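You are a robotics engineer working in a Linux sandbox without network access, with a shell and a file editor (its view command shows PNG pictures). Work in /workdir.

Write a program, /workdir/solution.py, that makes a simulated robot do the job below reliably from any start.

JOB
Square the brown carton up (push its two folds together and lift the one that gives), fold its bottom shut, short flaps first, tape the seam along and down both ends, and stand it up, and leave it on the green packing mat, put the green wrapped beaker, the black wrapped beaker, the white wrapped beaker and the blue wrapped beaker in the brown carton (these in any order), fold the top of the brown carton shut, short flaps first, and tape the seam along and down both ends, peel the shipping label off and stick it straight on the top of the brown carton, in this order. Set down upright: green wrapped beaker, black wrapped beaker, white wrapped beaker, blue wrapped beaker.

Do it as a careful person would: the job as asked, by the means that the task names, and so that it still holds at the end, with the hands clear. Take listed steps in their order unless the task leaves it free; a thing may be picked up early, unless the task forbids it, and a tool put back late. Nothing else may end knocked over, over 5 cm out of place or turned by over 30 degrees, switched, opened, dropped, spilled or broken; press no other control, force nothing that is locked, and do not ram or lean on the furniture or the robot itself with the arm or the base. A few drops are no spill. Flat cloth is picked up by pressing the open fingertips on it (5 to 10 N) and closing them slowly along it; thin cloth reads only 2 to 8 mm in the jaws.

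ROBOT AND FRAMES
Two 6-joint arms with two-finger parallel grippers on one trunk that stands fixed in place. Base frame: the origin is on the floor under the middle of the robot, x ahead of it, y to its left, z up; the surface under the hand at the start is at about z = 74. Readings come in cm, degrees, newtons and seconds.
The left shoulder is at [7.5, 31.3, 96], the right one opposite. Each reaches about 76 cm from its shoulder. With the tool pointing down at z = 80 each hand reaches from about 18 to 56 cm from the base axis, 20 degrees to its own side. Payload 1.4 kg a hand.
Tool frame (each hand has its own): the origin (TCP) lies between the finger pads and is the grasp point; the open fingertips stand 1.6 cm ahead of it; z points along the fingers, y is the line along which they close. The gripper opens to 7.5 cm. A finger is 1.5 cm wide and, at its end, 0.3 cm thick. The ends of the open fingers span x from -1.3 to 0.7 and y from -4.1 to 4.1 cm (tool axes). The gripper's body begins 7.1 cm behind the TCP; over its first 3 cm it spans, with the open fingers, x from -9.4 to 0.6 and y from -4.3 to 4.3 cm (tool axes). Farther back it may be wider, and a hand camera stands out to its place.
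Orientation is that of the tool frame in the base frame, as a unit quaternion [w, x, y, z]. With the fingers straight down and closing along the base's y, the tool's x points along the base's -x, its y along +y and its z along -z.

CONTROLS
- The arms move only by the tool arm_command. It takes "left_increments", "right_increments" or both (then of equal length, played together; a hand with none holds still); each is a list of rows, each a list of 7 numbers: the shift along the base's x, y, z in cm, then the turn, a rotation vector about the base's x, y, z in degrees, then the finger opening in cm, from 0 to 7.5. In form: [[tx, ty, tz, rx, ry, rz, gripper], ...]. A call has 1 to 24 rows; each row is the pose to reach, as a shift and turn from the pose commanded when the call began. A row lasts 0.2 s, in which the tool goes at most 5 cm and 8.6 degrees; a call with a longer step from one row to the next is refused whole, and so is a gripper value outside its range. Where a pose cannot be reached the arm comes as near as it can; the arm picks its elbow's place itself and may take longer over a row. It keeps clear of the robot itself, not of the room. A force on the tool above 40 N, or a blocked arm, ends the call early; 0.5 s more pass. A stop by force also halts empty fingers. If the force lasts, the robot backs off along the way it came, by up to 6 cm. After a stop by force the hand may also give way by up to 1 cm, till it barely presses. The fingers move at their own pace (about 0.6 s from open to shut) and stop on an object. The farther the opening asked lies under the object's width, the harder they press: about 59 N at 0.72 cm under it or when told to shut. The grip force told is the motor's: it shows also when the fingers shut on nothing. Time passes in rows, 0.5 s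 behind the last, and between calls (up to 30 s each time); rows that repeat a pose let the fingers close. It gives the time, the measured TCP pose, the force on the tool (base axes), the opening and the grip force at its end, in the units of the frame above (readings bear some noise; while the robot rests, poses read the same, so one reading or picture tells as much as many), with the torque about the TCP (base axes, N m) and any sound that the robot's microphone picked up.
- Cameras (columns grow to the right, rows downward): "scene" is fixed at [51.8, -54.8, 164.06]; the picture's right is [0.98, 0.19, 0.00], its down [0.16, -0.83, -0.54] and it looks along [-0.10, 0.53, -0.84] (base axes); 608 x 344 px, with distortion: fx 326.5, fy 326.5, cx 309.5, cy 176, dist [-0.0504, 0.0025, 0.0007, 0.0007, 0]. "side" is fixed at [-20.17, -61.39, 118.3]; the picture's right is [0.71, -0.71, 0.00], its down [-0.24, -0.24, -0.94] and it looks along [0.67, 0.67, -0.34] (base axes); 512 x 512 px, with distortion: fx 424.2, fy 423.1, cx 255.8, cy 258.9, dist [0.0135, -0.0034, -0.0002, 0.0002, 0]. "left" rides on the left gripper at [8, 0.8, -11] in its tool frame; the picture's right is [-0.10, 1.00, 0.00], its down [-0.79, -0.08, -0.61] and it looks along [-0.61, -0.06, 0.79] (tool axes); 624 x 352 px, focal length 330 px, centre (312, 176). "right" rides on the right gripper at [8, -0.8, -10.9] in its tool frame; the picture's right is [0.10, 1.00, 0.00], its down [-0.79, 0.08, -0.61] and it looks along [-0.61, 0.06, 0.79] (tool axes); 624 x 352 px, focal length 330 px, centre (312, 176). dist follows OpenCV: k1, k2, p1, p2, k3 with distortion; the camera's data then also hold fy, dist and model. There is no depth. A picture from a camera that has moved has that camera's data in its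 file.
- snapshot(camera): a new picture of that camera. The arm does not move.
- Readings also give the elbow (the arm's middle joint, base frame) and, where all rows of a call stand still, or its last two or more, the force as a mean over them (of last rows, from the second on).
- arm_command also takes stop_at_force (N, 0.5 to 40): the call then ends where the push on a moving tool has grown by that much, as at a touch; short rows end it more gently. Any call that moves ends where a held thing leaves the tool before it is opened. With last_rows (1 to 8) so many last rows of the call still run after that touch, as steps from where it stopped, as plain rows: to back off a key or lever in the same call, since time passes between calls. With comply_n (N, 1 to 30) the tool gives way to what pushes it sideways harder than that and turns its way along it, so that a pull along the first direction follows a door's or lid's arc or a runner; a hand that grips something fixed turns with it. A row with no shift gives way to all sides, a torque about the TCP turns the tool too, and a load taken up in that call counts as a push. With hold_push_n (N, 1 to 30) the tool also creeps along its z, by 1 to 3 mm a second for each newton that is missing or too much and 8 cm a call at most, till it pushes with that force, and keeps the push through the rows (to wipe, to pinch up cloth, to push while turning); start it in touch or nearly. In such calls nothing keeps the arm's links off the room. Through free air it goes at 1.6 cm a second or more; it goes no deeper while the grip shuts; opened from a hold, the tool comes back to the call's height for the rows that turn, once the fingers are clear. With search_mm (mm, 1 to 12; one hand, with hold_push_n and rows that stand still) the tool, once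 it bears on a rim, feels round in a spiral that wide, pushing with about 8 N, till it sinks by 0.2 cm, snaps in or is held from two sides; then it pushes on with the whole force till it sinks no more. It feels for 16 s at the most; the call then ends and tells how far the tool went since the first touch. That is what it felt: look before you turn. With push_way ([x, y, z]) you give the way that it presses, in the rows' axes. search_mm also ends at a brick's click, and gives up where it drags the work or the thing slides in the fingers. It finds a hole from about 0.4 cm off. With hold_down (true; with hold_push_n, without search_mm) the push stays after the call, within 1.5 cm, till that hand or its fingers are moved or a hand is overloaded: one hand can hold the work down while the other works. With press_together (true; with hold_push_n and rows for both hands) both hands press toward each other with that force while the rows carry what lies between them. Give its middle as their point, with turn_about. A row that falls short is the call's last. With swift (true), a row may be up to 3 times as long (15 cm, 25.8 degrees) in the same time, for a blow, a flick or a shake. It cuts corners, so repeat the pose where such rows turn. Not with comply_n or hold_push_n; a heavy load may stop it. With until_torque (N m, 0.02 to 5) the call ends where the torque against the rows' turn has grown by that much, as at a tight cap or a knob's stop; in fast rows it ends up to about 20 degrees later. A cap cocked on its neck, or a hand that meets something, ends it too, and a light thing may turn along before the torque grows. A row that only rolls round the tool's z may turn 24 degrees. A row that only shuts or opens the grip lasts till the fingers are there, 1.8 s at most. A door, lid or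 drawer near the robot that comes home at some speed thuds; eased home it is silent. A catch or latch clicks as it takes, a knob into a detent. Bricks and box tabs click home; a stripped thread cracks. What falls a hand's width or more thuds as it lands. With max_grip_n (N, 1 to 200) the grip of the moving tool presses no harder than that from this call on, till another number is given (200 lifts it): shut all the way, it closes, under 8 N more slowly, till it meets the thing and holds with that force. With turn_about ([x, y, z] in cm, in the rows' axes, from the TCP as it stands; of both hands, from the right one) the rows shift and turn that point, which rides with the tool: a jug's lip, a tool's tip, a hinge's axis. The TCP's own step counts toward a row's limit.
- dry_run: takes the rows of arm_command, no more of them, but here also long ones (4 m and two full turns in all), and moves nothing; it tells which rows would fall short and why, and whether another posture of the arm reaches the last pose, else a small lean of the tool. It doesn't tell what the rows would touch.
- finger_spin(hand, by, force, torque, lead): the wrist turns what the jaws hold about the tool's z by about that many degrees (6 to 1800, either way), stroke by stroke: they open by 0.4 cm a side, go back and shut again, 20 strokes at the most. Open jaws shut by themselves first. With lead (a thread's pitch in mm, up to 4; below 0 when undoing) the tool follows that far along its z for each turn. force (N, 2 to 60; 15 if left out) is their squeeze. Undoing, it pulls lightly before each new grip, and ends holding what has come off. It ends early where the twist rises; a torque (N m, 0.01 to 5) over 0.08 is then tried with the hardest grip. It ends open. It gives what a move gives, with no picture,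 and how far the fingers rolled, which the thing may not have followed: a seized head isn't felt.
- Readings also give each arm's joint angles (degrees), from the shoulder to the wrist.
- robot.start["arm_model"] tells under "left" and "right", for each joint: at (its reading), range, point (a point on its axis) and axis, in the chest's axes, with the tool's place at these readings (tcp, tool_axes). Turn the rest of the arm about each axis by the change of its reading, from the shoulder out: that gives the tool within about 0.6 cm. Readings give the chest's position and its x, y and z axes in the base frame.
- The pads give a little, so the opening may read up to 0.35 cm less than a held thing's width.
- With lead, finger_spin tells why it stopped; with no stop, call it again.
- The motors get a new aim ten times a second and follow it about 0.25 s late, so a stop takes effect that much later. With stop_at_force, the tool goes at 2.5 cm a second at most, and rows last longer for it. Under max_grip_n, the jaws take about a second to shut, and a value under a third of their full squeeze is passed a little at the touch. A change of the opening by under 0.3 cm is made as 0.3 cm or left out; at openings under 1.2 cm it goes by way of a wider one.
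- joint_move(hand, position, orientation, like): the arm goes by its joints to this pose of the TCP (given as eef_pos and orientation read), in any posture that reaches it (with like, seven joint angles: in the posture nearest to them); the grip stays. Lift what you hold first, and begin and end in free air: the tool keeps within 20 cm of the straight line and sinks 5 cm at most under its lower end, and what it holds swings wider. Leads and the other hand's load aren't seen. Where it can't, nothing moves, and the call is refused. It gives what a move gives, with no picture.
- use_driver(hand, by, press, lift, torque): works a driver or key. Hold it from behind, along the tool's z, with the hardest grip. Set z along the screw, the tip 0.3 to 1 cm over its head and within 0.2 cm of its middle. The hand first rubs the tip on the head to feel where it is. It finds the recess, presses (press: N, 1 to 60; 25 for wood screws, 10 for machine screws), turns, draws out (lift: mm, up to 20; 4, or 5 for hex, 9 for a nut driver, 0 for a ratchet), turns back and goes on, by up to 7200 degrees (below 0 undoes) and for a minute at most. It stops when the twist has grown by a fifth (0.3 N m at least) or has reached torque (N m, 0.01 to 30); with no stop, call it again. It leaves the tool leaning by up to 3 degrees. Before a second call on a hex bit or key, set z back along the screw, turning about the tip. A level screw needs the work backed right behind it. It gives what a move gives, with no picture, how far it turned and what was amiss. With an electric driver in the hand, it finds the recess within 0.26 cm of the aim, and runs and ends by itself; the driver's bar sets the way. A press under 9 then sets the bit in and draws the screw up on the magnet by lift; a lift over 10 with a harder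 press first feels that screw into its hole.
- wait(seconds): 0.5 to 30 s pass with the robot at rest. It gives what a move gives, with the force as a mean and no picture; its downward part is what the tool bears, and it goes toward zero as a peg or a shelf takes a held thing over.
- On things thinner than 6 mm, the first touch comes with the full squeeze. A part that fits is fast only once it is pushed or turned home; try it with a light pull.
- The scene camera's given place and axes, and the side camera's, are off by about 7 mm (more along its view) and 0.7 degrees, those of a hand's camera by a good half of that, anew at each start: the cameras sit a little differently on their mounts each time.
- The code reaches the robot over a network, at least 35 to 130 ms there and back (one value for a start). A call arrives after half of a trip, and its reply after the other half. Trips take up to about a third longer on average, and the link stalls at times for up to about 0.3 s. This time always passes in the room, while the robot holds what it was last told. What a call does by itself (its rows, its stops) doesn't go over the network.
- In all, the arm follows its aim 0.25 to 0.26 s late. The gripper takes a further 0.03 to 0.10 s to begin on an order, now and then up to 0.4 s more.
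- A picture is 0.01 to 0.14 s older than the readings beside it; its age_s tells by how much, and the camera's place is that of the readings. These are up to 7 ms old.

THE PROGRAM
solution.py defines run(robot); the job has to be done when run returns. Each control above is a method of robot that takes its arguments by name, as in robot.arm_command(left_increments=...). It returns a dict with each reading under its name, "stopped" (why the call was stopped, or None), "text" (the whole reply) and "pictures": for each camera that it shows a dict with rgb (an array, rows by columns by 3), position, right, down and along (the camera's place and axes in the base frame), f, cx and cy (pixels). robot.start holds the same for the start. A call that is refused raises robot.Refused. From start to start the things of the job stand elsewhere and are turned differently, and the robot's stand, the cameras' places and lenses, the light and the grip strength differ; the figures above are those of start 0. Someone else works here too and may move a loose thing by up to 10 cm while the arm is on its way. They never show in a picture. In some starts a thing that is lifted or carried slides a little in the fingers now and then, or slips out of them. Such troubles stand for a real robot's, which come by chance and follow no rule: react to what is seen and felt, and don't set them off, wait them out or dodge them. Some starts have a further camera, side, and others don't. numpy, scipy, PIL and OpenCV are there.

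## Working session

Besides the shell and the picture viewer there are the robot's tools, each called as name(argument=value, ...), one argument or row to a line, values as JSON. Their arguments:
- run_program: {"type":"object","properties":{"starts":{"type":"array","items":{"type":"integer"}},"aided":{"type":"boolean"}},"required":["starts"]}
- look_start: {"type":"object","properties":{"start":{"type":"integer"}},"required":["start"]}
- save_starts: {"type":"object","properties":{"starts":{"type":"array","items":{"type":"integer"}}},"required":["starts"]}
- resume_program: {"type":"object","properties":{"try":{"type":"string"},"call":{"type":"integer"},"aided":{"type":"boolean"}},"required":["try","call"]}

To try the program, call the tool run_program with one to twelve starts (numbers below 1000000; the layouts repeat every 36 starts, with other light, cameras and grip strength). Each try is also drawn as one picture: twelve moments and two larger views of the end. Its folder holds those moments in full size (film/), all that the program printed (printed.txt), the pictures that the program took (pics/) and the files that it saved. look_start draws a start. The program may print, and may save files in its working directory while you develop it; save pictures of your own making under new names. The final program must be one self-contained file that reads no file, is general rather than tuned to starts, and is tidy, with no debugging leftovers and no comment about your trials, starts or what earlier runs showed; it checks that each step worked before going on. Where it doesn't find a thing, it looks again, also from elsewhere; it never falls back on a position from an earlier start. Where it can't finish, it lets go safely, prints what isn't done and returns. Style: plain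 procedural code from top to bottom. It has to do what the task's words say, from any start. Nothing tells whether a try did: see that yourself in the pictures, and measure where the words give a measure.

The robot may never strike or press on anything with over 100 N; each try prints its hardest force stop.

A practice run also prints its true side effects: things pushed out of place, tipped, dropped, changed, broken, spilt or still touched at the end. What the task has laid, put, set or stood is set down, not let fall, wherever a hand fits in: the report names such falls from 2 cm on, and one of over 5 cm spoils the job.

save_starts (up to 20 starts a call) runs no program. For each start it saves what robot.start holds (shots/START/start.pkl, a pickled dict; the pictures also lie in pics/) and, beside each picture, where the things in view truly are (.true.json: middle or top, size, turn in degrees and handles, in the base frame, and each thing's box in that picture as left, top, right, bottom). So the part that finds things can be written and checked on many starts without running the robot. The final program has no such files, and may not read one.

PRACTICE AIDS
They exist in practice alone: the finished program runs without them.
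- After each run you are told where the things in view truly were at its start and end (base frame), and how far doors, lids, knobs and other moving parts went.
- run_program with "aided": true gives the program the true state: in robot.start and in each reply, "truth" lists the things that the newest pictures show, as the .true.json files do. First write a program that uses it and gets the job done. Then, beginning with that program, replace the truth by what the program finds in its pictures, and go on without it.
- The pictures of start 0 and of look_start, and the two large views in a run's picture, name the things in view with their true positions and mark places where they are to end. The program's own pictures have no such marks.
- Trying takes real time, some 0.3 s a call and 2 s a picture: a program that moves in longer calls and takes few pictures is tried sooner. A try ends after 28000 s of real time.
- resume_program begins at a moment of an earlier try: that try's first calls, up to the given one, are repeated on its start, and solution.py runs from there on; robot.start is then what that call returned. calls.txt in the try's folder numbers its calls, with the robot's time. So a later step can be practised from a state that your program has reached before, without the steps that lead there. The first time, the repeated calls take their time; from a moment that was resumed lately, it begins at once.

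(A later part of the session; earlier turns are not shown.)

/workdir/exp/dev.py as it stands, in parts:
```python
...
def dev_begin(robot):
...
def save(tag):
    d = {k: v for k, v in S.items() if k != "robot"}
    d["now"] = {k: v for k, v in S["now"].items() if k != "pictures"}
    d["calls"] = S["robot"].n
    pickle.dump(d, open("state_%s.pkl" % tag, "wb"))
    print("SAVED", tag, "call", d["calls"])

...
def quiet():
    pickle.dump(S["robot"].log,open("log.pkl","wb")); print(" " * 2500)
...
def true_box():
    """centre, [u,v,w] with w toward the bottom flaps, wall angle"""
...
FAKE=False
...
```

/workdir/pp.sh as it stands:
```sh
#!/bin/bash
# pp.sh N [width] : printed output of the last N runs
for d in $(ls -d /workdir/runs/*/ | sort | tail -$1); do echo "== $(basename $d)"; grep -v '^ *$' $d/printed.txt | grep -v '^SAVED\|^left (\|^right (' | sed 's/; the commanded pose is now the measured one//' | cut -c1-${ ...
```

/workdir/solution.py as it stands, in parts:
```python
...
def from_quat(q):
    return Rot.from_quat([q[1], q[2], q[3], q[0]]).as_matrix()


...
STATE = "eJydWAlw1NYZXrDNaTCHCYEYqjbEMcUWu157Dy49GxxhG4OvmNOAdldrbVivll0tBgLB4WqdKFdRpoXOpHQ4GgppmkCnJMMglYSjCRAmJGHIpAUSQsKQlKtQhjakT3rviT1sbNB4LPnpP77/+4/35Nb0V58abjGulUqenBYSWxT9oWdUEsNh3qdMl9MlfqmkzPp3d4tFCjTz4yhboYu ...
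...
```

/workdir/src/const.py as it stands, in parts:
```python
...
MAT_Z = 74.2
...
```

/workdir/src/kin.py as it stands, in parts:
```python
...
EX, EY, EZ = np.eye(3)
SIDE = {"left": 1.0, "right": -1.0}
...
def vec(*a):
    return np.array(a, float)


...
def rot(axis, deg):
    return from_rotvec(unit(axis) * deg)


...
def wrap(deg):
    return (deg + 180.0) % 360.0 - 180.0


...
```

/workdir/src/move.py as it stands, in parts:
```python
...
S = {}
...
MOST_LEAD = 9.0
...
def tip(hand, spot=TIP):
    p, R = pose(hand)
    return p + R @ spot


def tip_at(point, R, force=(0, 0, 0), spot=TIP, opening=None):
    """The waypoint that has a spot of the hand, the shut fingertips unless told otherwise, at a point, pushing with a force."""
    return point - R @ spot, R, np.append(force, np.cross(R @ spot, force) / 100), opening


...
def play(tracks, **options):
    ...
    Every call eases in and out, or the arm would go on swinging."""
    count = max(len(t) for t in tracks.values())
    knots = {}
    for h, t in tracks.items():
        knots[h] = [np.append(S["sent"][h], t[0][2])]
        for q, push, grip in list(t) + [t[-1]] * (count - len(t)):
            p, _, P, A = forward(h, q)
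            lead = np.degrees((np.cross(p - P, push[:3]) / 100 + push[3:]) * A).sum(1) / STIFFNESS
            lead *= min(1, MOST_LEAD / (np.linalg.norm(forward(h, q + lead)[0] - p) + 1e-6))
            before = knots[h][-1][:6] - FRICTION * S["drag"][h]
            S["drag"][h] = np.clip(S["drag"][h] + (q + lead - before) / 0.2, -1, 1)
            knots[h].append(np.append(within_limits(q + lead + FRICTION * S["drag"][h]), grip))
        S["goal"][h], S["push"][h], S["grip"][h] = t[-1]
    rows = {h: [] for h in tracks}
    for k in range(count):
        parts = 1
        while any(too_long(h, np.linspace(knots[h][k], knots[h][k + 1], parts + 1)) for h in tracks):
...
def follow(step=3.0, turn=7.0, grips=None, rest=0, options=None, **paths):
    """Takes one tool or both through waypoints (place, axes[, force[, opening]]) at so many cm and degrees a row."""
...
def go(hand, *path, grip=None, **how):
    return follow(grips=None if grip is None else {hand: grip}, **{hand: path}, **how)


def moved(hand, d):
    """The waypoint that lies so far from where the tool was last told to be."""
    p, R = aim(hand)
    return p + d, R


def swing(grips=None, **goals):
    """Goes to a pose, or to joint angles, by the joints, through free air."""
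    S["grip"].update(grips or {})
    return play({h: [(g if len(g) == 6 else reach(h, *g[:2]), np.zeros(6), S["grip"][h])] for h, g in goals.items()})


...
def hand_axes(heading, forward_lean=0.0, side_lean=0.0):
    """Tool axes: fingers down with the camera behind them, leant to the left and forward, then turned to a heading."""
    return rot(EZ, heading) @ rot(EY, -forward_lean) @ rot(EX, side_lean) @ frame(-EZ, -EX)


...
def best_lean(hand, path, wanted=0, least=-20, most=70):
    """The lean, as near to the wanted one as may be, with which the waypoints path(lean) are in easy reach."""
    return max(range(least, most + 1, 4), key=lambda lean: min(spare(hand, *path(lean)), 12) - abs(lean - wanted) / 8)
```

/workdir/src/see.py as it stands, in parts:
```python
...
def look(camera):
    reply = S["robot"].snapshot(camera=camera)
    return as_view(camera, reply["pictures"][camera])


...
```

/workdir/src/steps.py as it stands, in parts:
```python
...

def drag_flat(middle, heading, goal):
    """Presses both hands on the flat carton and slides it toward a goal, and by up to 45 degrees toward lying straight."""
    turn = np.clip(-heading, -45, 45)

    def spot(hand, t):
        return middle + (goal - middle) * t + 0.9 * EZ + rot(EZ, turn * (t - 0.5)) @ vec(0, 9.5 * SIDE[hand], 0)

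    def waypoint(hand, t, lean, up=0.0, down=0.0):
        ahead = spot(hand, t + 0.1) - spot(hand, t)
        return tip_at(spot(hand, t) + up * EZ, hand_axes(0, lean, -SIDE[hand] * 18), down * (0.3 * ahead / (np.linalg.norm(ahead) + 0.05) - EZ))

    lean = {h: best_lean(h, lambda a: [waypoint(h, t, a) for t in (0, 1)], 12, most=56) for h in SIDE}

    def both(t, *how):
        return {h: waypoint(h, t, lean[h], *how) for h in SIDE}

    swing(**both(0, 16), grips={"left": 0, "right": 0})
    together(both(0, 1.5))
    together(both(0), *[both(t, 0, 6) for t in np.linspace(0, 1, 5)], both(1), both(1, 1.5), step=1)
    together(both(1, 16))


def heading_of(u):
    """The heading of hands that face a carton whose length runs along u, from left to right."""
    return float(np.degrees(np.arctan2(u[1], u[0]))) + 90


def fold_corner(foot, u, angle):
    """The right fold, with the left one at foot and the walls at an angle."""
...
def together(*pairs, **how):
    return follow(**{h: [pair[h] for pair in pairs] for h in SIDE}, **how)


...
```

```bash
cd /workdir && cat src/tape.py src/beakers.py src/label.py exp/all.py exp/dev.py
```

```text
# ---------------------------------------------------------------- the tape gun

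GUN_Z = 76.9
ROLLER = vec(14.1, -4.8, 0)
GUN_MASS_AT = vec(2.0, 0, 0)
GUN_WEIGHT = 4.2


def gun_grip(along, lean, backward):
    """The tool's pose in the gun's frame, with the pads on the handle; backward has the camera on the roller's side."""
    return vec(along, -1.65, 0), frame(rot(EY, -lean) @ -EZ, EX if backward else -EX)


def holding(gun, grip, weight=1.0, force=(0, 0, 0)):
    """The waypoint that has the gun at a pose, bearing so much of its weight and pushing with the roller."""
    centre, axes = gun
    load = weight * GUN_WEIGHT * EZ
    torque = np.cross(axes @ (GUN_MASS_AT - grip[0]), load) + np.cross(axes @ (ROLLER - grip[0]), force)
    return centre + axes @ grip[0], axes @ grip[1], np.append(load + force, torque / 100)


def held_gun(grip):
    p, R = pose("right")
    axes = R @ grip[1].T
    return p - axes @ grip[0], axes


def lifted(gun, by):
    return gun[0] + by * EZ, gun[1]


def take_gun(gun, grip):
    p, R, _ = holding(gun, grip)
    swing(right=(p - 9 * R[:, 2] + 3 * EZ, R), grips={"right": 5.5})
    go("right", (p - 4 * R[:, 2], R), (p, R), step=1.5)
    set_grip(200, right=0)


def leave_gun(gun, grip):
    go("right", holding(lifted(gun, 0.5), grip), holding(gun, grip, 0), step=0.6)
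    set_grip(right=5.5)
    p, R = aim("right")
    go("right", (p - 4 * R[:, 2], R), (p - 9 * R[:, 2] + 3 * EZ, R))


def turn_gun(gun, goal):
    lean = best_lean("right", lambda a: [holding(g, gun_grip(-5.5, a, False)) for g in (gun, goal)], 12, 12, 40)
    grip = gun_grip(-5.5, lean, False)
    take_gun(gun, grip)
    go("right", holding(lifted(gun, 1.2), grip), holding(lifted(goal, 1.2), grip), step=1.5, turn=5)
    leave_gun(goal, grip)


def upright_gun(roller, way, tilt):
    """The gun's pose with its roller at a point, rolling along a way, the handle ahead by an angle."""
    axes = np.column_stack([-EZ, -way, np.cross(EZ, way)]) @ rot(EZ, tilt)
    return roller - axes @ ROLLER, axes


def pinning(top, heading, force, gap=0.0, along=0.0):
    """The waypoint with the left hand's shut fingertips on the far long flap, clear of the gun's way."""
    p = top + rot(EZ, heading) @ vec(5.6, along, 0) + gap * EZ
    return tip_at(p, hand_axes(np.degrees(np.arctan2(p[1] - 30, p[0] - 6)), 40, -32), -force * EZ, opening=0)


def tape_seam(top, heading, grip):
    """Rolls the tape up the right end wall, along the seam and down the left end wall, and cuts it, while the left hand holds the carton."""
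    way = rot(EZ, heading) @ EY

    def rolling(along, up, tilt, ahead=0.0, lift=0.0):
        return holding(upright_gun(top + along * way + up * EZ, way, tilt), grip, 1, ahead * way + lift * EZ)

    start = rolling(-19, -3, 0)
    play({"right": [(reach("right", *start[:2]), start[2], 0)]})
    go("right", rolling(-15, -4, 0), rest=2)
    mark("ready")  #D
    go("right", rolling(-12.55, -4, 0), rolling(-12.55, -4, 0, 3), rolling(-12.55, -4, 0, 6), rolling(-12.55, -1.6, 0, 6, 1), rolling(-12.55, -1.5, 0, 3, 1), rolling(-12.55, -1.3, 0, 0.5, 1), step=0.5)
    mark("wall")  #D
    go("right", rolling(-12.4, 0, 0, 0.5, 1), rolling(-12, 1.5, 0, 0.5, 1), step=0.6)
    mark("corner")  #D
    go("right", rolling(-10.3, 1.6, 2, 1), step=0.6)
    go("right", rolling(-10.3, 1.2, 2, 0.5, -1), rolling(-10.3, 1.2, 2, 0.5, -6), step=0.6)
    mark("pressed")  #D
    go("right", rolling(-2, 1.2, 8, 0.7, -7), step=0.8)
    mark("half")  #D
    go("left", straddling(top, heading, 90), straddling(top, heading, 90, 2), pinning(top, heading, 0, 3, 3), pinning(top, heading, 0, 1.5), step=1.5)
    go("left", pinning(top, heading, 0), pinning(top, heading, 15), step=0.8)
    mark("pinned")  #D
    go("right", rolling(9.8, 1.2, 54, 0.7, -7), rolling(10.1, 1.2, 56, 0.5, -4), step=0.8, turn=3)
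    mark("end")  #D
    go("right", rolling(10.3, 1.2, 56, 0.3, -0.5), rolling(11.5, 1.3, 56, 0.3), rolling(12.8, 0.8, 56, 0.3), step=0.5)
    mark("out")  #D
    go("right", rolling(12.8, 0, 56), rolling(12.6, -0.6, 56), step=0.5)
    mark("over")  #D
    go("right", rolling(12.55, -0.7, 56, -3), rolling(12.55, -0.8, 56, -6.5), step=0.6)
    mark("wall")  #D
    go("right", rolling(12.55, -4.2, 56, -6.5, -1), step=0.5)
    mark("down")  #D
    for tilt in (44, 38, 32, 26):
        go("right", rolling(12.55, -4.2, tilt, -5, -0.5), step=0.6, turn=3)
        mark("tilt")  #D
        if "snap" in S["now"]["text"]:
            break
    go("right", rolling(13, -4.2, tilt), rolling(15, -3.7, 38), step=1)
    go("left", pinning(top, heading, 0), pinning(top, heading, 0, 8))
    swing(left=HOME)
    go("right", rolling(15, 4, 30), rolling(6, 6, 15), rolling(-16, 6, 0))
    mark("off")  #D


# ---------------------------------------------------------------- the beakers

BEAKER_HEIGHT = 7.2
BEAKER_WALL = 2.0
SEATS = ((3.7, -7.2, 0.75), (-3.7, -7.2, 0.75), (3.7, -0.4, 0.35), (-3.7, -0.4, 0.35))


def round_beaker(hand, foot, lean, up=0.0, down=0.0):
    """The waypoint with the pads on both sides of a beaker."""
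    return foot + (5.7 + up) * EZ, hand_axes(azimuth(hand, foot), lean), -down * EZ


def bring_beaker(hand, foot, spot):
    """Carries a beaker to a spot from which the right hand can take it by the rim."""
    lean = best_lean(hand, lambda a: [round_beaker(hand, p, a, up) for p in (foot, spot) for up in (0, 9)], 22, 14)
    p, R, _ = round_beaker(hand, foot, lean)
    swing(**{hand: (p - 3 * R[:, 2] + 9 * EZ, R)}, grips={hand: 7.5})
    go(hand, (p - 2 * R[:, 2] + 3 * EZ, R), (p, R), step=1.5)
    mark("at")  #D
    set_grip(15, **{hand: 0})
    mark("shut")  #D
    go(hand, round_beaker(hand, foot, lean, 10, -1), round_beaker(hand, spot, lean, 10, -1), round_beaker(hand, spot, lean, 2, -1), step=2.5)
    mark("over")  #D
    go(hand, round_beaker(hand, spot, lean), round_beaker(hand, spot, lean, 0, 2), step=0.6)
    set_grip(**{hand: 7.5})
    p, R = aim(hand)
    go(hand, (p, R), (p - 2 * R[:, 2] + 3 * EZ, R), (p - 3 * R[:, 2] + 14 * EZ, R), step=2)
    mark("left")  #D


def by_rim(foot, roll, side, up=0.0, down=0.0):
    """The waypoint with the right fingertips on both sides of a beaker's wall, and the camera toward a compass direction."""
    R = frame(-EZ, rot(EZ, roll) @ EX)
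    return foot + (BEAKER_HEIGHT + 0.2 + up) * EZ + R @ vec(0.5, side * BEAKER_WALL, 0), R, -down * EZ


def seat_beaker(foot, middle, heading, seat):
    """Takes a beaker by its rim and sets it on the carton's floor. The camera stays above the flaps."""
    side, roll, first = np.sign(seat[0]), heading - 90, azimuth("right", foot) + 250
    goal = middle + rot(EZ, heading) @ vec(*seat)
    door = middle + rot(EZ, heading) @ vec(0.6 * seat[0], -3, 0)
    swing(right=by_rim(foot, first, side, 14), grips={"right": 3.4})
    go("right", by_rim(foot, first, side, 3), by_rim(foot, first, side), step=1.5)
    mark("at")  #D
    set_grip(15, right=0)
    mark("shut")  #D
    go("right", by_rim(foot, first, side, 4, -1), by_rim(foot, first, side, 20, -1), step=2.5)
    mark("up")  #D
    go("right", by_rim(door, roll, side, 20, -1), by_rim(door, roll, side, 12, -1), by_rim(goal, roll, side, 9, -1), by_rim(goal, roll, side, 2, -1), step=2)
    mark("over")  #D
    go("right", by_rim(goal, roll, side), by_rim(goal, roll, side, 0, 2), step=0.6)
    mark("down")  #D
    set_grip(right=width("right") + 1.0)
    go("right", by_rim(goal, roll, side), by_rim(goal, roll, side, 4), by_rim(door, roll, side, 14), step=1.5)
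    mark("left")  #D


# ---------------------------------------------------------------- the label

LABEL_Z = 81.5
LABEL_HALF = vec(5.7, 3.8, 0)


def pinching(edge, way, tilt, opening=0.0, depth=1.3):
    """The waypoint with one left fingertip over the label's end and one under it, pointing along a way and down by a tilt."""
    R = frame(way * np.cos(np.radians(tilt)) - EZ * np.sin(np.radians(tilt)), np.cross(EZ, way))
    return tip_at(edge + depth * way, R, spot=vec(-0.3, 0, 1.6), opening=opening)


def peel_label(middle, heading):
    """Pinches the end that stands out of the feeder and lifts the label off."""
    way = rot(EZ, heading) @ EX
    edge = middle - LABEL_HALF[0] * way

    def waypoint(ahead, up, tilt, opening):
        return pinching(edge + ahead * way + up * EZ, way, tilt, opening)

    tilt = best_lean("left", lambda a: [waypoint(0, 0, a, 3), waypoint(-3, 1, a, 3)], 28, 24, 52)
    swing(left=waypoint(-3, 12, tilt + 10, 3), grips={"left": 3})
    go("left", waypoint(-3.5, 2, tilt, 3), waypoint(-2.5, 0, tilt, 3), waypoint(0, 0, tilt, 3), step=1.2)
    set_grip(20, left=0)
    go("left", waypoint(0, 1, tilt, 0), waypoint(0.5, 5, tilt, 0), waypoint(0.5, 8, tilt, 0), step=0.7)
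    go("left", waypoint(0, 18, max(tilt, 40), 0))


def stick_label(top, heading):
    """Lays the label on the far half of the top, its free end first, and smooths it down with the right fingertips."""
    way, across = rot(EZ, heading) @ -EY, rot(EZ, heading) @ EX
    middle = top + 3 * across + 0.5 * way

    def laying(ahead, up, opening=0.0):
        return pinching(middle + ahead * way + up * EZ, way, 28, opening, 0)

    def pressing(ahead, aside, up, force=0.0, lean=26):
        return tip_at(middle + ahead * way + aside * across + up * EZ, hand_axes(heading - 20, lean, 18), -force * EZ)

    lean = best_lean("right", lambda a: [pressing(u, 2.5, 0, 0, a) for u in (-5, 5)], 26, 18, 50)
    swing(left=laying(-2, 14))
    go("left", laying(-2, 8), rest=3)
    go("left", laying(-2, 6), laying(-3.4, 3.5), laying(-4.2, 1), step=0.6)
    mark("laid")  #D
    swing(right=pressing(6, 0, 12, 0, lean), grips={"right": 0})
    go("right", *[pressing(*w, lean) for w in ((4, 0, 1.5, 0), (4, 0, 0, 0), (4, 0, 0, 6), (1, 0, 0, 6))], step=1.2)
    go("left", laying(-4.2, 1.5, 1.5), laying(-7, 2, 1.5), step=0.6)
    go("left", laying(-13, 9, 1.5))
    swing(left=HOME)
    strokes = ((-5.2, 0, 0, 5), (-5.2, 0, 0, 0), (-5.2, 0, 1, 0))
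    for aside in (-2.6, 2.6):
        strokes += ((4.2, aside, 1, 0), (4.2, aside, 0, 0), (4.2, aside, 0, 5), (-5.2, aside, 0, 5), (-5.2, aside, 0, 0), (-5.2, aside, 1, 0))
    go("right", *[pressing(*w, lean) for w in strokes], step=1.2)
    go("right", pressing(0, 0, 14, 0, lean))
FIRST,LAST=0,99
DATA=[]
def true_of(kind,near=None,heading=None):
    T=FAKET if FAKE else truth()
    if kind=="beakers": return [vec(*x["centre"][:2],TABLE_Z) for n,x in T.items() if "beaker" in n]
    if kind=="beaker":
        if FAKE: return near
        return min([vec(*x["centre"][:2],x["centre"][2]-3.6) for n,x in T.items() if "beaker" in n],key=lambda b:np.linalg.norm(b-near))
    if kind=="gun":
        if FAKE: return S.get("gun",(near,rot(EZ,5)))
        return true_gun()
    if kind=="label": return vec(*T["shipping label"]["centre"]),T["shipping label"]["yaw"]+90
    if FAKE:
        if kind=="flat":
            S["n"]=S.get("n",0)+1
            if S["n"]>1 or "brown carton" not in T: return S["place"]["flat"],0.0
            c=T["brown carton"]; return vec(*c["centre"][:2],MAT_Z)+7.5*rot(EZ,c["yaw"])@EX,c["yaw"]+90
        return vec(near[0],near[1],MAT_Z),heading
    c,B,th=true_box(); return vec(c[0],c[1],MAT_Z),wrap(heading_of(B[:,0]))
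def pack(v):
    d={k:v[k] for k in ("name","f","mid","dist","at","axes","on_tool","q","width","tool") if k in v}; d["png"]=cv2.imencode(".png",v["rgb"])[1]; return d
WANT={"lying":-EX,"bottom open":EZ,"bottom half":EZ,"bottom shut":EZ,"on its side":EX,"top open":-EZ,"top half":-EZ,"shut":-EZ}
def stub(kind,views,near=None,heading=None):
    if not FAKE:
        T={}
        for v,n,t in VIEWS[-len(views):]: T.update({x["name"]:x for x in (t["things"] if isinstance(t,dict) else t)} if kind in("beakers",) else {})
        if T: S["robot"].truth=list(T.values())
    out=true_of(kind,near,heading)
    if not FAKE:
        DATA.append(dict(kind=kind,views=[pack(v) for v in views],near=near,heading=heading,true=out,truth=truth(),mat=S["mat"].copy()))
        if kind not in("beakers","beaker","gun","label"): rp(kind,"b" if "bottom" in kind or kind in("lying","flat") else "t",hands=())
        if kind in WANT:
            c,B,th=true_box()
            if rot(EZ,out[1])@WANT[kind]@B[:,2]<0.97 or abs(th-90)>12 or abs(wrap(out[1]-heading))>30: raise Failed("truth says not "+kind)
        elif kind=="gun": print("  gun",out[0],round(float(rotvec(out[1])[2])))
        elif kind=="beaker": print("  beaker",out,"moved %.1f"%np.hypot(*(out-near)[:2]))
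    return out
def run(robot):
    dev_begin(robot)
    try:
        for k in range(S.get("stage",0),min(LAST+1,len(STAGES))):
            STAGES[k](); S["stage"]=k+1; save("s%d"%(k+1))
            if k==0 and not FAKE:
                pickle.dump({"views":[pack(v) for v,n,t in VIEWS],"S":{a:b for a,b in S.items() if a not in("robot","now")},"start":{a:b for a,b in robot.start["pictures"]["scene"].items() if a!="rgb"}},open("survey.pkl","wb"))
    except Exception as e:
        import traceback; print("FAILED",repr(e),[(f.name,f.lineno) for f in traceback.extract_tb(e.__traceback__)][1:5])
    if not FAKE: pickle.dump(DATA,open("data.pkl","wb"))
    quiet()


# ---- dev helpers
import pickle, base64, zlib
class Counter:
    def __init__(self, robot, n): self.r = robot; self.n = n; self.start = robot.start; self.Refused = robot.Refused; self.truth = robot.start.get("truth", []); self.log = []
    def __getattr__(self, name):
        f = getattr(self.r, name)
        def call(**kw):
            out = f(**kw); self.n += 1
            if "truth" in out: self.truth = out["truth"]
            if name in ("arm_command","wait") and not out.get("stopped") and "left_ft_torque" in out:
                self.log.append({h:(S["sent"][h].copy(),S["drag"][h].copy(),np.delete(np.array(out[h+"_joint angles"],float),2),np.append(out[h+"_ft_force"],out[h+"_ft_torque"])) for h in SIDE})
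            extra = [l for l in out["text"].split("\n") if not l.startswith(("time", "left_", "right_", "chest", "taken", "stops so far", "left joints", "right joints"))]
            if extra: print("   #%d" % self.n, " / ".join(extra).replace("hand out of reach, approached as far as the arm can","SHORT")[:200])
            return out
        return call

def dev_begin(robot):
    if STATE:
        S.update(pickle.loads(zlib.decompress(base64.b64decode(STATE))))
        S["robot"] = Counter(robot, S.pop("calls"))
        if "left_eef_pos" in robot.start: S["now"] = robot.start
        if "sent" not in S:
            S["sent"]=dict(S["aim"]);S["goal"]=dict(S["aim"]);S["push"]={h:np.zeros(6) for h in SIDE};S["drag"]={h:np.zeros(6) for h in SIDE}
        return True
    begin(Counter(robot, 0))
    return False

def save(tag):
    d = {k: v for k, v in S.items() if k != "robot"}
    d["now"] = {k: v for k, v in S["now"].items() if k != "pictures"}
    d["calls"] = S["robot"].n
    pickle.dump(d, open("state_%s.pkl" % tag, "wb"))
    print("SAVED", tag, "call", d["calls"])

def truth():
    t = S["robot"].truth
    t = t["things"] if isinstance(t, dict) else t
    return {x["name"].replace("brown carton ", ""): x for x in t}

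def gauge():
    M = np.array(truth()["green packing mat"]["top"])[:2]
    d = np.append(M - S["mat"][:2], 0)
    for h in SIDE: S["shift"][h] = S["shift"][h] + d
    S["fixed"] = {k: (a + d, b) for k, (a, b) in S["fixed"].items()}
    S["mat"][:2] = M

def rep(tag=""):
    T = truth()
    try: c, R, th = true_box(); c = "c%s u%s w%s" % (c.round(1), R[:, 0].round(2), R[:, 2].round(2))
    except Exception: c = "?"
    print("  T", tag, "t=%.0f" % S["now"]["time"], c, " ".join("%s=%.0f" % ("".join(w[0] for w in n.split()[:2]), x["now"]) for n, x in sorted(T.items()) if "now" in x))

def st(tag="", hands=SIDE):
    f = lambda v: "[" + " ".join("%.1f" % x for x in v) + "]"
    print("  S", tag, " | ".join("%s p%s e%s F%s w%.1f" % (h[0], f(pose(h)[0]), f(pose(h)[0] - aim(h)[0]), f(S["now"][h + "_ft_force"]), width(h)) for h in hands))

def shot(*cams):
    for c in cams or ("scene", "side"):
        if c in S["robot"].start["pictures"] or c in ("scene", "left", "right") or S.get("has_side"):
            look(c)

def quiet():
    pickle.dump(S["robot"].log,open("log.pkl","wb")); print(" " * 2500)
def rw():
    T=truth(); return T["right wall"]["now"] if "right wall" in T else T["left wall"]["now"] if "left wall" in T else 180-T["back wall"]["now"]
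def true_box():
    """centre, [u,v,w] with w toward the bottom flaps, wall angle"""
    T=truth(); th=rw(); a=np.radians(th); d=vec(np.cos(a),np.sin(a),0); n=vec(np.sin(a),-np.cos(a),0)
    mid={"front":-7.5*d-0.175*EY,"back":7.5*d+0.175*EY,"right":11*EX+0.175*n,"left":-11*EX-0.175*n}
    A=[];B=[]
    for k,m in mid.items():
        x=T.get("brown carton" if k=="front" else k+" wall")
        if x: A.append(m);B.append(x["centre"])
        for e,sg in (("bottom",1),("top",-1)):
            x=T.get("%s %s flap"%(k,e))
            if x: A.append(m+sg*EZ*(5.1 if k in("front","back") else 4.7));B.append(x["pivot"])
    A=np.array(A);B=np.array(B,float)
    R=Rot.align_vectors(B-B.mean(0),A-A.mean(0))[0].as_matrix()
    return B.mean(0)-R@A.mean(0),R,th
VIEWS=[]
_look=look
def look(camera):
    v=_look(camera); VIEWS.append((v,S["robot"].n,S["robot"].truth)); return v
def dump():
    keep=("name","f","mid","dist","at","axes","on_tool","q","width","tool")
    pickle.dump({"views":[({k:v[k] for k in keep if k in v},n,t) for v,n,t in VIEWS],"S":{k:v for k,v in S.items() if k not in("robot","now")}},open("views.pkl","wb"))
FAKE=False
def box(c,yaw=-88):
    if FAKE: return vec(*c),rot(EZ,yaw)@EX
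    c,B,th=true_box(); u=unit(B[:,0]*vec(1,1,0)); return c,u*np.sign(-u[1])
def top_of(c0=(43,-6,86.8),h0=18):
    if FAKE: return vec(*c0)+5.1*EZ,h0
    c,u=box(c0); return c+5.1*EZ,heading_of(u)
def flaps(e="b"):
    T=truth(); return " ".join("%s=%.0f"%(n[0],T[n]["now"]) for n in sorted(T) if n.endswith(("bottom flap" if e=="b" else "top flap")))
def rp(tag,e="b",hands=SIDE):
    c,B,th=true_box(); u=unit(B[:,0]*vec(1,1,0)); u*=np.sign(-u[1]); up=B[:,2]*np.sign(B[2,2])
    f = lambda v: "[" + " ".join("%.1f" % x for x in v) + "]"
    print(" ",tag,"c",f(c),"h%.0f tilt%.0f th%.0f"%(heading_of(u),np.degrees(np.arccos(min(1,up[2]))),th),flaps(e),"|"," ".join("%s e%s F%s"%(h[0],f(pose(h)[0]-aim(h)[0]),f(S["now"][h+"_ft_force"])) for h in hands))
def flap_at(name,p):
    """radius and stand-off of a point on a flap"""
    if name not in truth(): return "?"
    x=truth()[name]; piv=np.array(x["pivot"]); d=np.array(x["centre"])-piv
    c,B,th=true_box(); ax=B[:,0] if name.startswith(("front","back")) else B[:,1]
    d=unit(d-ax*(d@ax)); n=np.cross(ax,d); n*=np.sign(n@(piv-c))
    return "r%.1f o%.1f"%((p-piv)@d,(p-piv)@n)
def true_gun(c=(50.5,-42.4,76.9),yaw=5):
    g=None if FAKE else truth().get("red tape gun")
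    if g: c,yaw=g["centre"],g["yaw"]
    return vec(*c),rot(EZ,yaw)
def others():
    for n,x in truth().items():
        if "tape" in n: print("    ",{k:v for k,v in x.items() if k not in("box","size")})
def gun_tools(c0=(41,-8,86.8),h0=15):
    rev=gun_grip(-5.0,20,True)
    top,h=top_of(c0,h0); way=rot(EZ,h)@EY; top=top+0.17*EZ; side=np.cross(way,EZ)
    def w(u,z,a,fu=0,fz=0): return holding(upright_gun(top+u*way+z*EZ,way,a),rev,1,fu*way+fz*EZ)
    def tell(tag,see=True):
        c,A=held_gun(rev); d=c+A@ROLLER-top
        print(tag,"u%.1f s%.1f z%.1f a%.0f"%(d@way,d@side,d[2],np.degrees(np.arctan2(-A[:,0]@way,-A[2,0]))),"F %.1f %.1f %.1f"%tuple(np.array([way,side,EZ])@S["now"]["right_ft_force"]),end=" ")
        if not FAKE:
            if see: look("scene")
            rp("",hands=())
    return top,h,way,w,tell
def watch(hand,cam,tgt,low=84):
    best=None
    for roll in range(-180,180,10):
        p,R=view_pose(cam,tgt,rot(tgt-cam,roll)@EZ); q,room=solve(hand,p,R)
        z=min((p+R@vec(*x))[2] for x in ((0,0,1.6),(-9.4,0,-7),(9,0,-11)))
        sc=min(room,12)+min(z-low,0)*10-np.abs(q-joints(hand)).max()/50
        if best is None or sc>best[0]: best=(sc,p,R)
    if best[0]<3: print("poor view",best[0])
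    swing(**{hand:best[1:]},grips={hand:7.5})
def beaker(n,default=(39.5,22.9)):
    x=None if FAKE else truth().get(n+" wrapped beaker")
    return vec(*(x["centre"][:2] if x else default),74.0)
def bk(tag,n,hand):
    if FAKE: return
    look("side"); x=truth().get(n+" wrapped beaker")
    print("  ",tag,(np.array(x["centre"]),x["tilt"],"rel",pose(hand)[1].T@(x["centre"]-pose(hand)[0])) if x else "?","w%.2f"%width(hand),"e",pose(hand)[0]-aim(hand)[0])
HOOK=[None]
def mark(tag):
    if HOOK[0] and not FAKE: HOOK[0](tag)
```

```bash
cd /workdir && python3 - <<'E'
import re
s=open('src/steps.py').read()
a=s.index('def drag_flat'); b=s.index('def heading_of')
s=s[:a]+'''def drag_flat(middle, heading, goal):
    """Presses both hands on the flat carton and slides it toward a goal, and by up to 45 degrees toward lying straight.

    The fingertips creep over the card, so they go briskly and farther than the carton is to."""
    turn = np.clip(-1.3 * heading, -55, 55)
    shift = (goal - middle) * (1.15 + 0.8 / (np.linalg.norm(goal - middle) + 1))
    shift *= min(1, 12 / (np.linalg.norm(shift) + 0.01))
    arm = rot(EZ, np.clip(heading, -30, 30) + 90 - np.clip(heading + turn / 2, -25, 25)) @ EX * 9.5

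    def spot(hand, t):
        return middle + shift * (t - 0.1) + 0.9 * EZ + SIDE[hand] * rot(EZ, turn * t) @ arm

    def waypoint(hand, t, lean, up=0.0, down=0.0):
        ahead = spot(hand, t + 0.1) - spot(hand, t)
        return tip_at(spot(hand, t) + up * EZ, hand_axes(0, lean, -SIDE[hand] * 18), down * (0.8 * ahead / (np.linalg.norm(ahead) + 0.02) - EZ))

    lean = {h: best_lean(h, lambda a: [waypoint(h, t, a) for t in (0, 1)], 12, most=56) for h in SIDE}

    def both(t, *how):
        return {h: waypoint(h, t, lean[h], *how) for h in SIDE}

    stages = 2 + int(max(np.linalg.norm(spot(h, 1) - spot(h, 0)) for h in SIDE) / 2.5)
    swing(**both(0, 16), grips={"left": 0, "right": 0})
    together(both(0, 1.5), both(0))
    together(*[both(t, 0, 4) for t in np.linspace(0, 1, stages)], both(1), both(1, 1.5), both(1, 16))


'''+s[b:]
open('src/steps.py','w').write(s)
s=open('src/move.py').read()
s=s.replace("lead *= min(1, MOST_LEAD / (","lead *= min(1, S.get(\"most lead\", MOST_LEAD) / (")
open('src/move.py','w').write(s)
E
cat > exp/e32.py <<'E'
def run(robot):
    dev_begin(robot)
    def where():
        if FAKE: return vec(44,-12,MAT_Z),0
        look("scene"); c,B,th=true_box(); return vec(c[0],c[1],MAT_Z),wrap(heading_of(B[:,0]))
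    goal=S["place"]["flat"]
    for k in range(5):
        middle,heading=where(); print("flat",(middle-goal)[:2],round(heading))
        if abs(heading)<6 and np.linalg.norm(middle-goal)<2: break
        drag_flat(middle,heading,goal)
    save("flat")
    S["most lead"]=30
    for ll,lean,down,hover,up in ((22,3,6,0.55,1.5),(22,3,2,0.55,0.5),(30,-3,4,0.4,0.5)):
        middle,heading=where(); u=rot(EZ,heading)@-EY; print("try",ll,lean,down,hover,up)
        left, right = hand_axes(heading, 15, -ll), hand_axes(heading, 15, lean)
        foot, far = middle - 20.0 * u, middle + 21.0 * u
        swing(left=tip_at(foot + 16 * EZ, left), right=tip_at(far + 16 * EZ, right), grips={"left": 0, "right": 0})
        follow(left=[tip_at(foot + EZ, left), tip_at(foot, left, -5 * EZ)], right=[tip_at(far + EZ, right), tip_at(far, right, -5 * EZ)], step=2, rest=1)
        foot, far = tip("left"), tip("right"); z0=far[2]
        far = foot + 37.3 * u + (far[2] + hover - foot[2]) * EZ
        go("right", tip_at(far + 3.5 * u + 0.3 * EZ, right), tip_at(far + 2.5 * u, right), tip_at(far, right), step=0.8)
        for f,z in ((10,0),(14,up),(18,up),(22,up),(26,up),(30,up)):
            ok=follow(left=[tip_at(foot, left, f * u - down * EZ)], right=[tip_at(far + z * EZ, right, -f * u)], step=0.5)
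            if FAKE: continue
            look("scene"); c,B,th=true_box()
            print(f,"th%.1f tilt%.1f"%(th,np.degrees(np.arcsin(B[2,0]))),"L",((tip("left")-foot)@u).round(2),(tip("left")-foot)[2].round(2),"R",((tip("right")-far)@u).round(2),(tip("right")[2]-z0).round(2),*[np.array([u,EZ])@S["now"][h+"_ft_force"] for h in SIDE])
            if th>8 or not ok: break
        follow(left=[tip_at(foot, left, 6 * u - 5 * EZ), tip_at(foot, left)], right=[tip_at(far + 0.3 * EZ, right, -6 * u), tip_at(far + 0.5 * u + 0.3 * EZ, right)], step=1)
        follow(left=[moved("left", 10 * EZ)], right=[moved("right", 2 * u + 10 * EZ)])
        if not FAKE and th>8: break
    quiet()
E
python3 mk.py exp/e32.py 078_start1 s1 && python3 fake.py | tail -3; cat mk.py | head -30
```

```text
resume 078_start1 call 67
try 22 3 2 0.55 0.5
try 30 -3 4 0.4 0.5
None [42.1  -4.68] 48 calls; leant: {}
import sys,base64,zlib,pickle,glob,py_compile
# mk.py exp_file [run_dir tag]
mods=open('/workdir/src/ORDER').read().split()
src=''.join(open(f'/workdir/src/{m}.py').read() for m in mods)
state=''
if len(sys.argv)>2:
    d=sorted(glob.glob(f"/workdir/runs/{sys.argv[2]}*"))[0]
    raw=open(f'{d}/state_{sys.argv[3]}.pkl','rb').read()
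    state=base64.b64encode(zlib.compress(raw)).decode();print('resume',d.split('/')[-1],'call',pickle.loads(raw)['calls'])
src+=f'\nSTATE = "{state}"\n'+open('/workdir/exp/dev.py').read()+'\n'+open(sys.argv[1]).read()
open('/workdir/solution.py','w').write(src);py_compile.compile('/workdir/solution.py',doraise=True)
```

```bash
cd /workdir && cat > mk.py <<'E'
import sys,base64,zlib,pickle,glob,py_compile
# mk.py exp_file [run_dir tag]...
mods=open('/workdir/src/ORDER').read().split()
src=''.join(open(f'/workdir/src/{m}.py').read() for m in mods)
states=[]
for run,tag in zip(sys.argv[2::2],sys.argv[3::2]):
    d=sorted(glob.glob(f"/workdir/runs/{run}*"))[0]
    raw=open(f'{d}/state_{tag}.pkl','rb').read()
    states.append(base64.b64encode(zlib.compress(raw)).decode());print('resume',d.split('/')[-1],'call',pickle.loads(raw)['calls'])
src+=f'\nSTATES = {states!r}\nSTATE = STATES[0] if STATES else ""\n'+open('/workdir/exp/dev.py').read()+'\n'+open(sys.argv[1]).read()
open('/workdir/solution.py','w').write(src);py_compile.compile('/workdir/solution.py',doraise=True)
E
python3 - <<'E'
s=open('/workdir/exp/dev.py').read()
s=s.replace('''        S.update(pickle.loads(zlib.decompress(base64.b64decode(STATE))))
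''','''        all_=[pickle.loads(zlib.decompress(base64.b64decode(s))) for s in STATES]
        def far(d):
            if len(all_)==1 or FAKE: return 0
            if "left_eef_pos" in robot.start: return sum(np.abs(np.array(d["now"][h+"_eef_pos"])-robot.start[h+"_eef_pos"]).sum() for h in SIDE)
            return min(np.linalg.norm(np.array(d["now"][h+"_eef_pos"])+from_quat(d["now"][h+"_orientation"])@vec(8,0.8*SIDE[h],-11)-p["position"]) if h in SIDE else 0 for h,p in robot.start["pictures"].items())
        print("state match",[round(float(far(d)),1) for d in all_])
        S.update(min(all_,key=far))
''')
open('/workdir/exp/dev.py','w').write(s)
E
python3 mk.py exp/e32.py 078_start1 s1 078_start2 s1 078_start4 s1 078_start6 s1 078_start20 s1 && python3 fake.py | tail -1; sed -n 66,69p runs/078_start6/calls.txt | cut -c1-100
```

```text
resume 078_start1 call 67
resume 078_start2 call 67
resume 078_start4 call 67
resume 078_start6 call 69
resume 078_start20 call 68
None [42.1  -4.68] 48 calls; leant: {}
66 129.6 s snapshot
67 132.3 s arm_command
68 134.3 s arm_command
69 134.4 s snapshot
```

resume_program(
  try="078_start1",
  call=67,
  aided=true,
)

```text
start 1: the program ran to its end; ended at 153 s after 17 calls; force stops 0; side effects: none; picture: runs/080_start1/film.png
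truly, at the start (base frame, cm): brown carton middle [45.6, -1.2, 74.4], turned -87.0 degrees; green packing mat top [42.5, -5.0, 74.2], turned -90.0 degrees; green wrapped beaker middle [39.5, 22.9, 77.6], turned 113.0 degrees; brown carton inside top [41.1, -1.4, 82.0], turned -87.0 degrees; black wrapped beaker middle [30.7, 34.4, 77.6], turned -84.0 degrees; white wrapped beaker middle [49.7, 40.9, 77.6], turned -169.0 degrees; blue wrapped beaker middle [38.9, 33.4, 77.6], turned 131.0 degrees; shipping label middle [60.2, 26.6, 81.5], turned -99.0 degrees; brown carton left bottom flap middle [37.0, 2.0, 75.0], turned to 0.0 degrees (shut 90.0, open 0.0); brown carton front bottom flap middle [36.7, -1.6, 74.4], turned to 0.0 degrees (shut 90.0, open 0.0); brown carton left wall middle [45.4, 2.3, 75.0], turned to 2.0 degrees (shut 90.0, open 0.0); brown carton back bottom flap middle [37.4, -16.5, 75.3], turned to 0.0 degrees (shut 90.0, open 0.0); brown carton back wall middle [46.3, -16.1, 75.3], turned to 178.0 degrees (shut 90.0, open 0.0); brown carton left top flap middle [53.9, 2.7, 75.0], turned to 0.0 degrees (shut 90.0, open 0.0); brown carton front top flap middle [54.5, -0.8, 74.4], turned to 0.0 degrees (shut 90.0, open 0.0); brown carton right wall middle [46.5, -19.7, 74.6], turned to 2.0 degrees (shut 90.0, open 0.0)
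truly, at the end (base frame, cm): brown carton middle [45.7, -0.2, 74.4], turned -88.0 degrees; green packing mat top [42.5, -5.0, 74.2], turned -90.0 degrees; green wrapped beaker middle [39.5, 22.9, 77.6], turned 113.0 degrees; brown carton inside top [41.2, -0.4, 82.0], turned -88.0 degrees; black wrapped beaker middle [30.7, 34.4, 77.6], turned -84.0 degrees; white wrapped beaker middle [49.7, 40.9, 77.6], turned -169.0 degrees; blue wrapped beaker middle [38.9, 33.4, 77.6], turned 131.0 degrees; shipping label middle [60.2, 26.6, 81.5], turned -99.0 degrees; brown carton left wall middle [45.5, 3.3, 75.0], turned to 2.0 degrees (shut 90.0, open 0.0); brown carton right wall middle [46.4, -18.8, 74.6], turned to 2.0 degrees (shut 90.0, open 0.0); brown carton left bottom flap middle [37.0, 2.9, 75.0], turned to 0.0 degrees (shut 90.0, open 0.0); brown carton left top flap middle [54.0, 3.6, 75.0], turned to -0.0 degrees (shut 90.0, open 0.0); brown carton right bottom flap middle [37.9, -19.1, 74.6], turned to -0.0 degrees (shut 90.0, open 0.0); brown carton back wall middle [46.2, -15.2, 75.3], turned to 178.0 degrees (shut 90.0, open 0.0); brown carton right top flap middle [54.8, -18.4, 74.6], turned to -0.0 degrees (shut 90.0, open 0.0); red tape gun middle [50.5, -42.4, 76.9], turned 5.0 degrees
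truly, parts that move: brown carton left bottom flap turns from 90 (shut) to 0 (open) degrees: 0 at the start, 0 to 0 on the way, 0 at the end; brown carton front bottom flap turns from 90 (shut) to 0 (open) degrees: 0 at the start, 0 to 0 on the way, 0 at the end; brown carton left wall turns from 90 (shut) to 0 (open) degrees: 2 at the start, 2 to 11.5 on the way, 2 at the end; brown carton back bottom flap turns from 90 (shut) to 0 (open) degrees: 0 at the start, 0 to 0 on the way, 0 at the end; brown carton back wall turns from 90 (shut) to 0 (open) degrees: 178 at the start, 168.5 to 178 on the way, 178 at the end; brown carton left top flap turns from 90 (shut) to 0 (open) degrees: 0 at the start, 0 to 0 on the way, -0 at the end; brown carton front top flap turns from 90 (shut) to 0 (open) degrees: 0 at the start, 0 to 0 on the way, 0 at the end; brown carton right wall turns from 90 (shut) to 0 (open) degrees: 2 at the start, 2 to 11.5 on the way, 2 at the end
```

resume_program(
  try="078_start2",
  call=67,
  aided=true,
)

```text
start 2: the program ran to its end; ended at 213 s after 36 calls; force stops 0; side effects: none; picture: runs/081_start2/film.png
truly, at the start (base frame, cm): brown carton middle [39.8, -20.9, 74.4], turned 30.0 degrees; green packing mat top [42.5, -20.0, 74.2], turned -90.0 degrees; green wrapped beaker middle [29.1, 5.2, 77.6], turned -40.0 degrees; brown carton inside top [42.0, -24.8, 82.1], turned 30.0 degrees; black wrapped beaker middle [41.7, 30.4, 77.6], turned -3.0 degrees; white wrapped beaker middle [47.3, 7.6, 77.6], turned -52.0 degrees; blue wrapped beaker middle [31.8, 24.9, 77.6], turned -65.0 degrees; shipping label middle [60.7, 10.4, 81.5], turned -77.0 degrees; brown carton left top flap middle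 [32.5, -15.3, 75.0], turned to 0.0 degrees (shut 90.0, open 0.0); brown carton front top flap middle [35.4, -13.2, 74.4], turned to 0.1 degrees (shut 90.0, open 0.0); brown carton left wall middle [36.7, -22.7, 75.0], turned to 2.0 degrees (shut 90.0, open 0.0); brown carton left bottom flap middle [40.9, -30.1, 75.0], turned to 0.0 degrees (shut 90.0, open 0.0); brown carton back top flap middle [48.4, -5.8, 75.3], turned to 0.0 degrees (shut 90.0, open 0.0); brown carton front bottom flap middle [44.2, -28.7, 74.4], turned to 0.0 degrees (shut 90.0, open 0.0); brown carton back wall middle [52.8, -13.5, 75.3], turned to 178.0 degrees (shut 90.0, open 0.0); brown carton right top flap middle [51.7, -4.4, 74.6], turned to 0.0 degrees (shut 90.0, open 0.0)
truly, at the end (base frame, cm): green packing mat top [42.5, -20.0, 74.2], turned -90.0 degrees; green wrapped beaker middle [29.1, 5.2, 77.6], turned -40.0 degrees; brown carton inside top [41.3, -13.9, 82.0], turned -96.0 degrees; black wrapped beaker middle [41.7, 30.4, 77.6], turned -3.0 degrees; white wrapped beaker middle [47.3, 7.6, 77.6], turned -52.0 degrees; blue wrapped beaker middle [31.8, 24.9, 77.6], turned -65.0 degrees; shipping label middle [60.7, 10.4, 81.5], turned -77.0 degrees; brown carton left wall middle [46.1, -10.8, 75.0], turned to 2.0 degrees (shut 90.0, open 0.0); brown carton left bottom flap middle [37.7, -9.9, 75.0], turned to 0.2 degrees (shut 90.0, open 0.0); brown carton right wall middle [43.8, -32.8, 74.6], turned to 2.0 degrees (shut 90.0, open 0.0); brown carton left top flap middle [54.6, -11.7, 75.0], turned to 0.0 degrees (shut 90.0, open 0.0); brown carton right bottom flap middle [35.4, -31.8, 74.6], turned to -0.0 degrees (shut 90.0, open 0.0); brown carton back wall middle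 [44.2, -29.2, 75.3], turned to 178.0 degrees (shut 90.0, open 0.0); brown carton front bottom flap middle [36.9, -13.4, 74.4], turned to 0.2 degrees (shut 90.0, open 0.0); red tape gun middle [46.9, -56.5, 76.9], turned 21.0 degrees; brown carton right top flap middle [52.3, -33.6, 74.6], turned to -0.0 degrees (shut 90.0, open 0.0)
truly, parts that move: brown carton left top flap turns from 90 (shut) to 0 (open) degrees: 0 at the start, 0 to 0 on the way, 0 at the end; brown carton front top flap turns from 90 (shut) to 0 (open) degrees: 0.1 at the start, 0.1 to 0.1 on the way, 0.1 at the end; brown carton left wall turns from 90 (shut) to 0 (open) degrees: 2 at the start, 2 to 8.5 on the way, 2 at the end; brown carton left bottom flap turns from 90 (shut) to 0 (open) degrees: 0 at the start, 0 to 0.4 on the way, 0.2 at the end; brown carton back top flap turns from 90 (shut) to 0 (open) degrees: 0 at the start, 0 to 0.5 on the way, 0.5 at the end; brown carton front bottom flap turns from 90 (shut) to 0 (open) degrees: 0 at the start, 0 to 0.2 on the way, 0.2 at the end; brown carton back wall turns from 90 (shut) to 0 (open) degrees: 178 at the start, 171.5 to 178 on the way, 178 at the end; brown carton right top flap turns from 90 (shut) to 0 (open) degrees: 0 at the start, -0.1 to 0 on the way, -0 at the end
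```

```bash
cd /workdir && ./pp.sh 2 160
```

```text
== 080_start1
state match [0.1, 17.6, 22.9, 13.7, 23.5]
flat [1.95 0.02] 3
try 22 3 6 0.55 1.5
10 th2.0 tilt-0.1 L 0.75 0.16 R 0.45 -0.01 [-8.22  6.5 ] [11.64  0.3 ]
14 th2.0 tilt2.6 L 0.9 0.29 R 0.25 1.57 [-13.65   5.2 ] [14.55 -0.5 ]
18 th2.0 tilt3.0 L 1.02 0.32 R 0.15 1.93 [-14.71   3.5 ] [18.15 -0.4 ]
22 th2.0 tilt3.2 L 1.14 0.34 R -0.01 2.11 [-19.79   2.2 ] [22.29  1.2 ]
26 th11.5 tilt-0.2 L 1.21 0.34 R -0.23 2.54 [-23.76   3.7 ] [27.28  2.7 ]
== 081_start2
state match [17.6, 0.1, 12.1, 11.1, 6.1]
flat [2.29 7.37] 120
flat [-2.78  2.37] 86
flat [-2.86  2.51] 82
flat [-3.44  2.57] 79
flat [ 0.86 -0.77] 30
try 22 3 6 0.55 1.5
10 th2.0 tilt-0.1 L 0.68 0.24 R -0.15 0.24 [-7.72  7.  ] [11.6  0.5]
14 th2.0 tilt2.2 L 0.82 0.35 R -0.38 1.89 [-12.81   2.9 ] [12.91 -0.4 ]
18 th8.5 tilt-0.1 L 0.94 0.37 R -0.61 1.95 [-15.53   3.3 ] [16.99  0.3 ]
```

View /workdir/runs/081_start2/film.png

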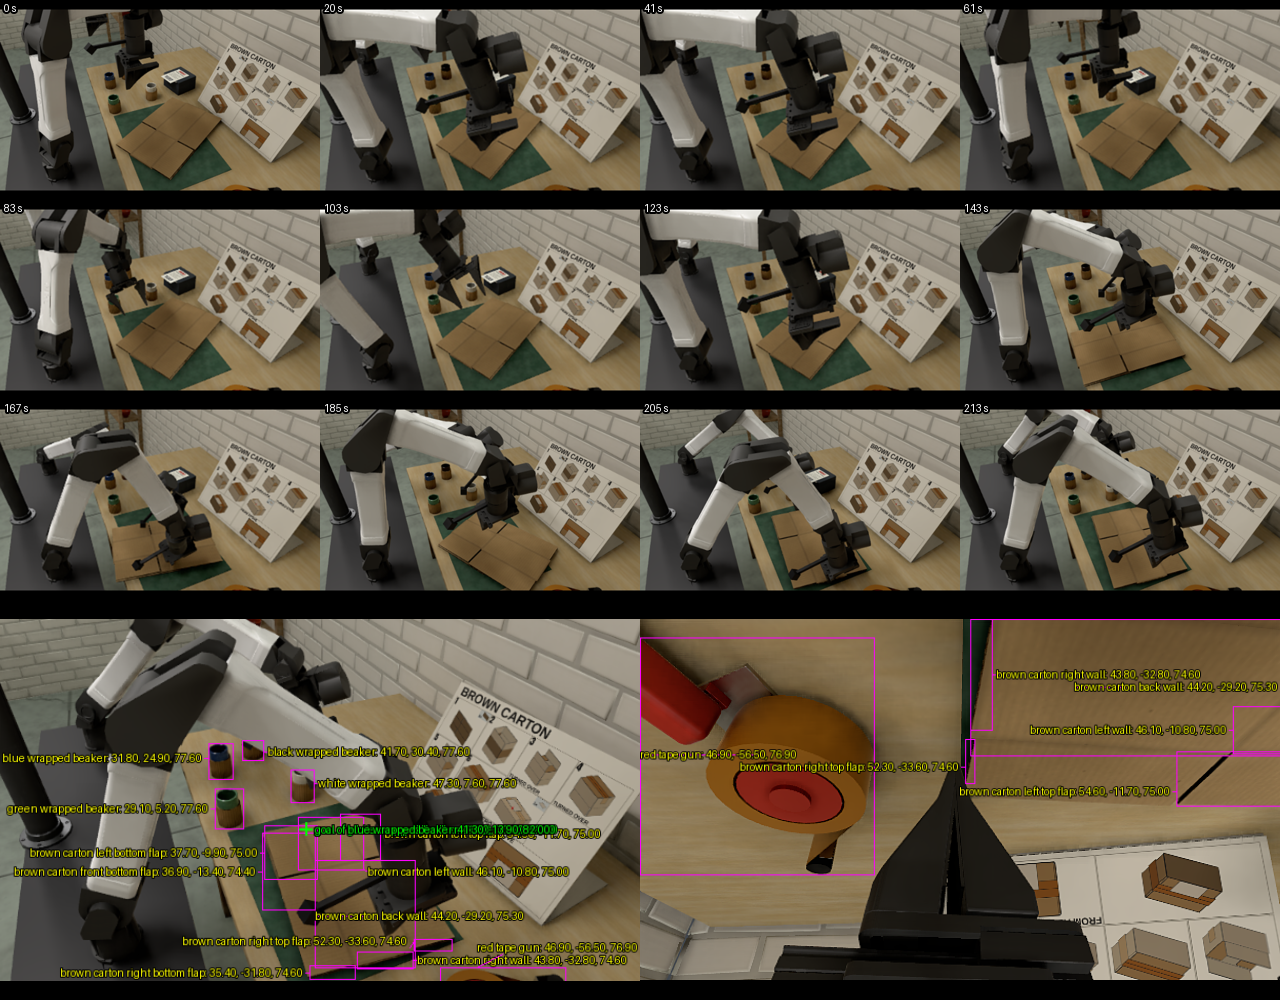

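```bash
cd /workdir && cat runs/081_start2/calls.txt | sed -n 68,90p | cut -c1-150; ls runs/081_start2/pics | head -30
```

```text
68 128.2 s snapshot
69 132.5 s arm_command
70 134.9 s arm_command
71 138.8 s arm_command
72 142.6 s arm_command
73 142.7 s snapshot
74 146.5 s arm_command
75 148.9 s arm_command
76 152.8 s arm_command
77 156.4 s arm_command
78 156.5 s snapshot
79 160.4 s arm_command
80 162.9 s arm_command
81 166.9 s arm_command
82 170.6 s arm_command
83 170.7 s snapshot
84 174.3 s arm_command
85 176.8 s arm_command
86 180.7 s arm_command
87 184.6 s arm_command
88 184.7 s snapshot
89 187.3 s arm_command
90 189.9 s arm_command
085_right.json
085_right.png
086_scene.json
086_scene.png
092_scene.json
092_scene.png
098_scene.json
098_scene.png
104_scene.json
104_scene.png
110_scene.json
110_scene.png
115_scene.json
115_scene.png
120_scene.json
120_scene.png
122_scene.json
122_scene.png
124_scene.json
124_scene.png
```

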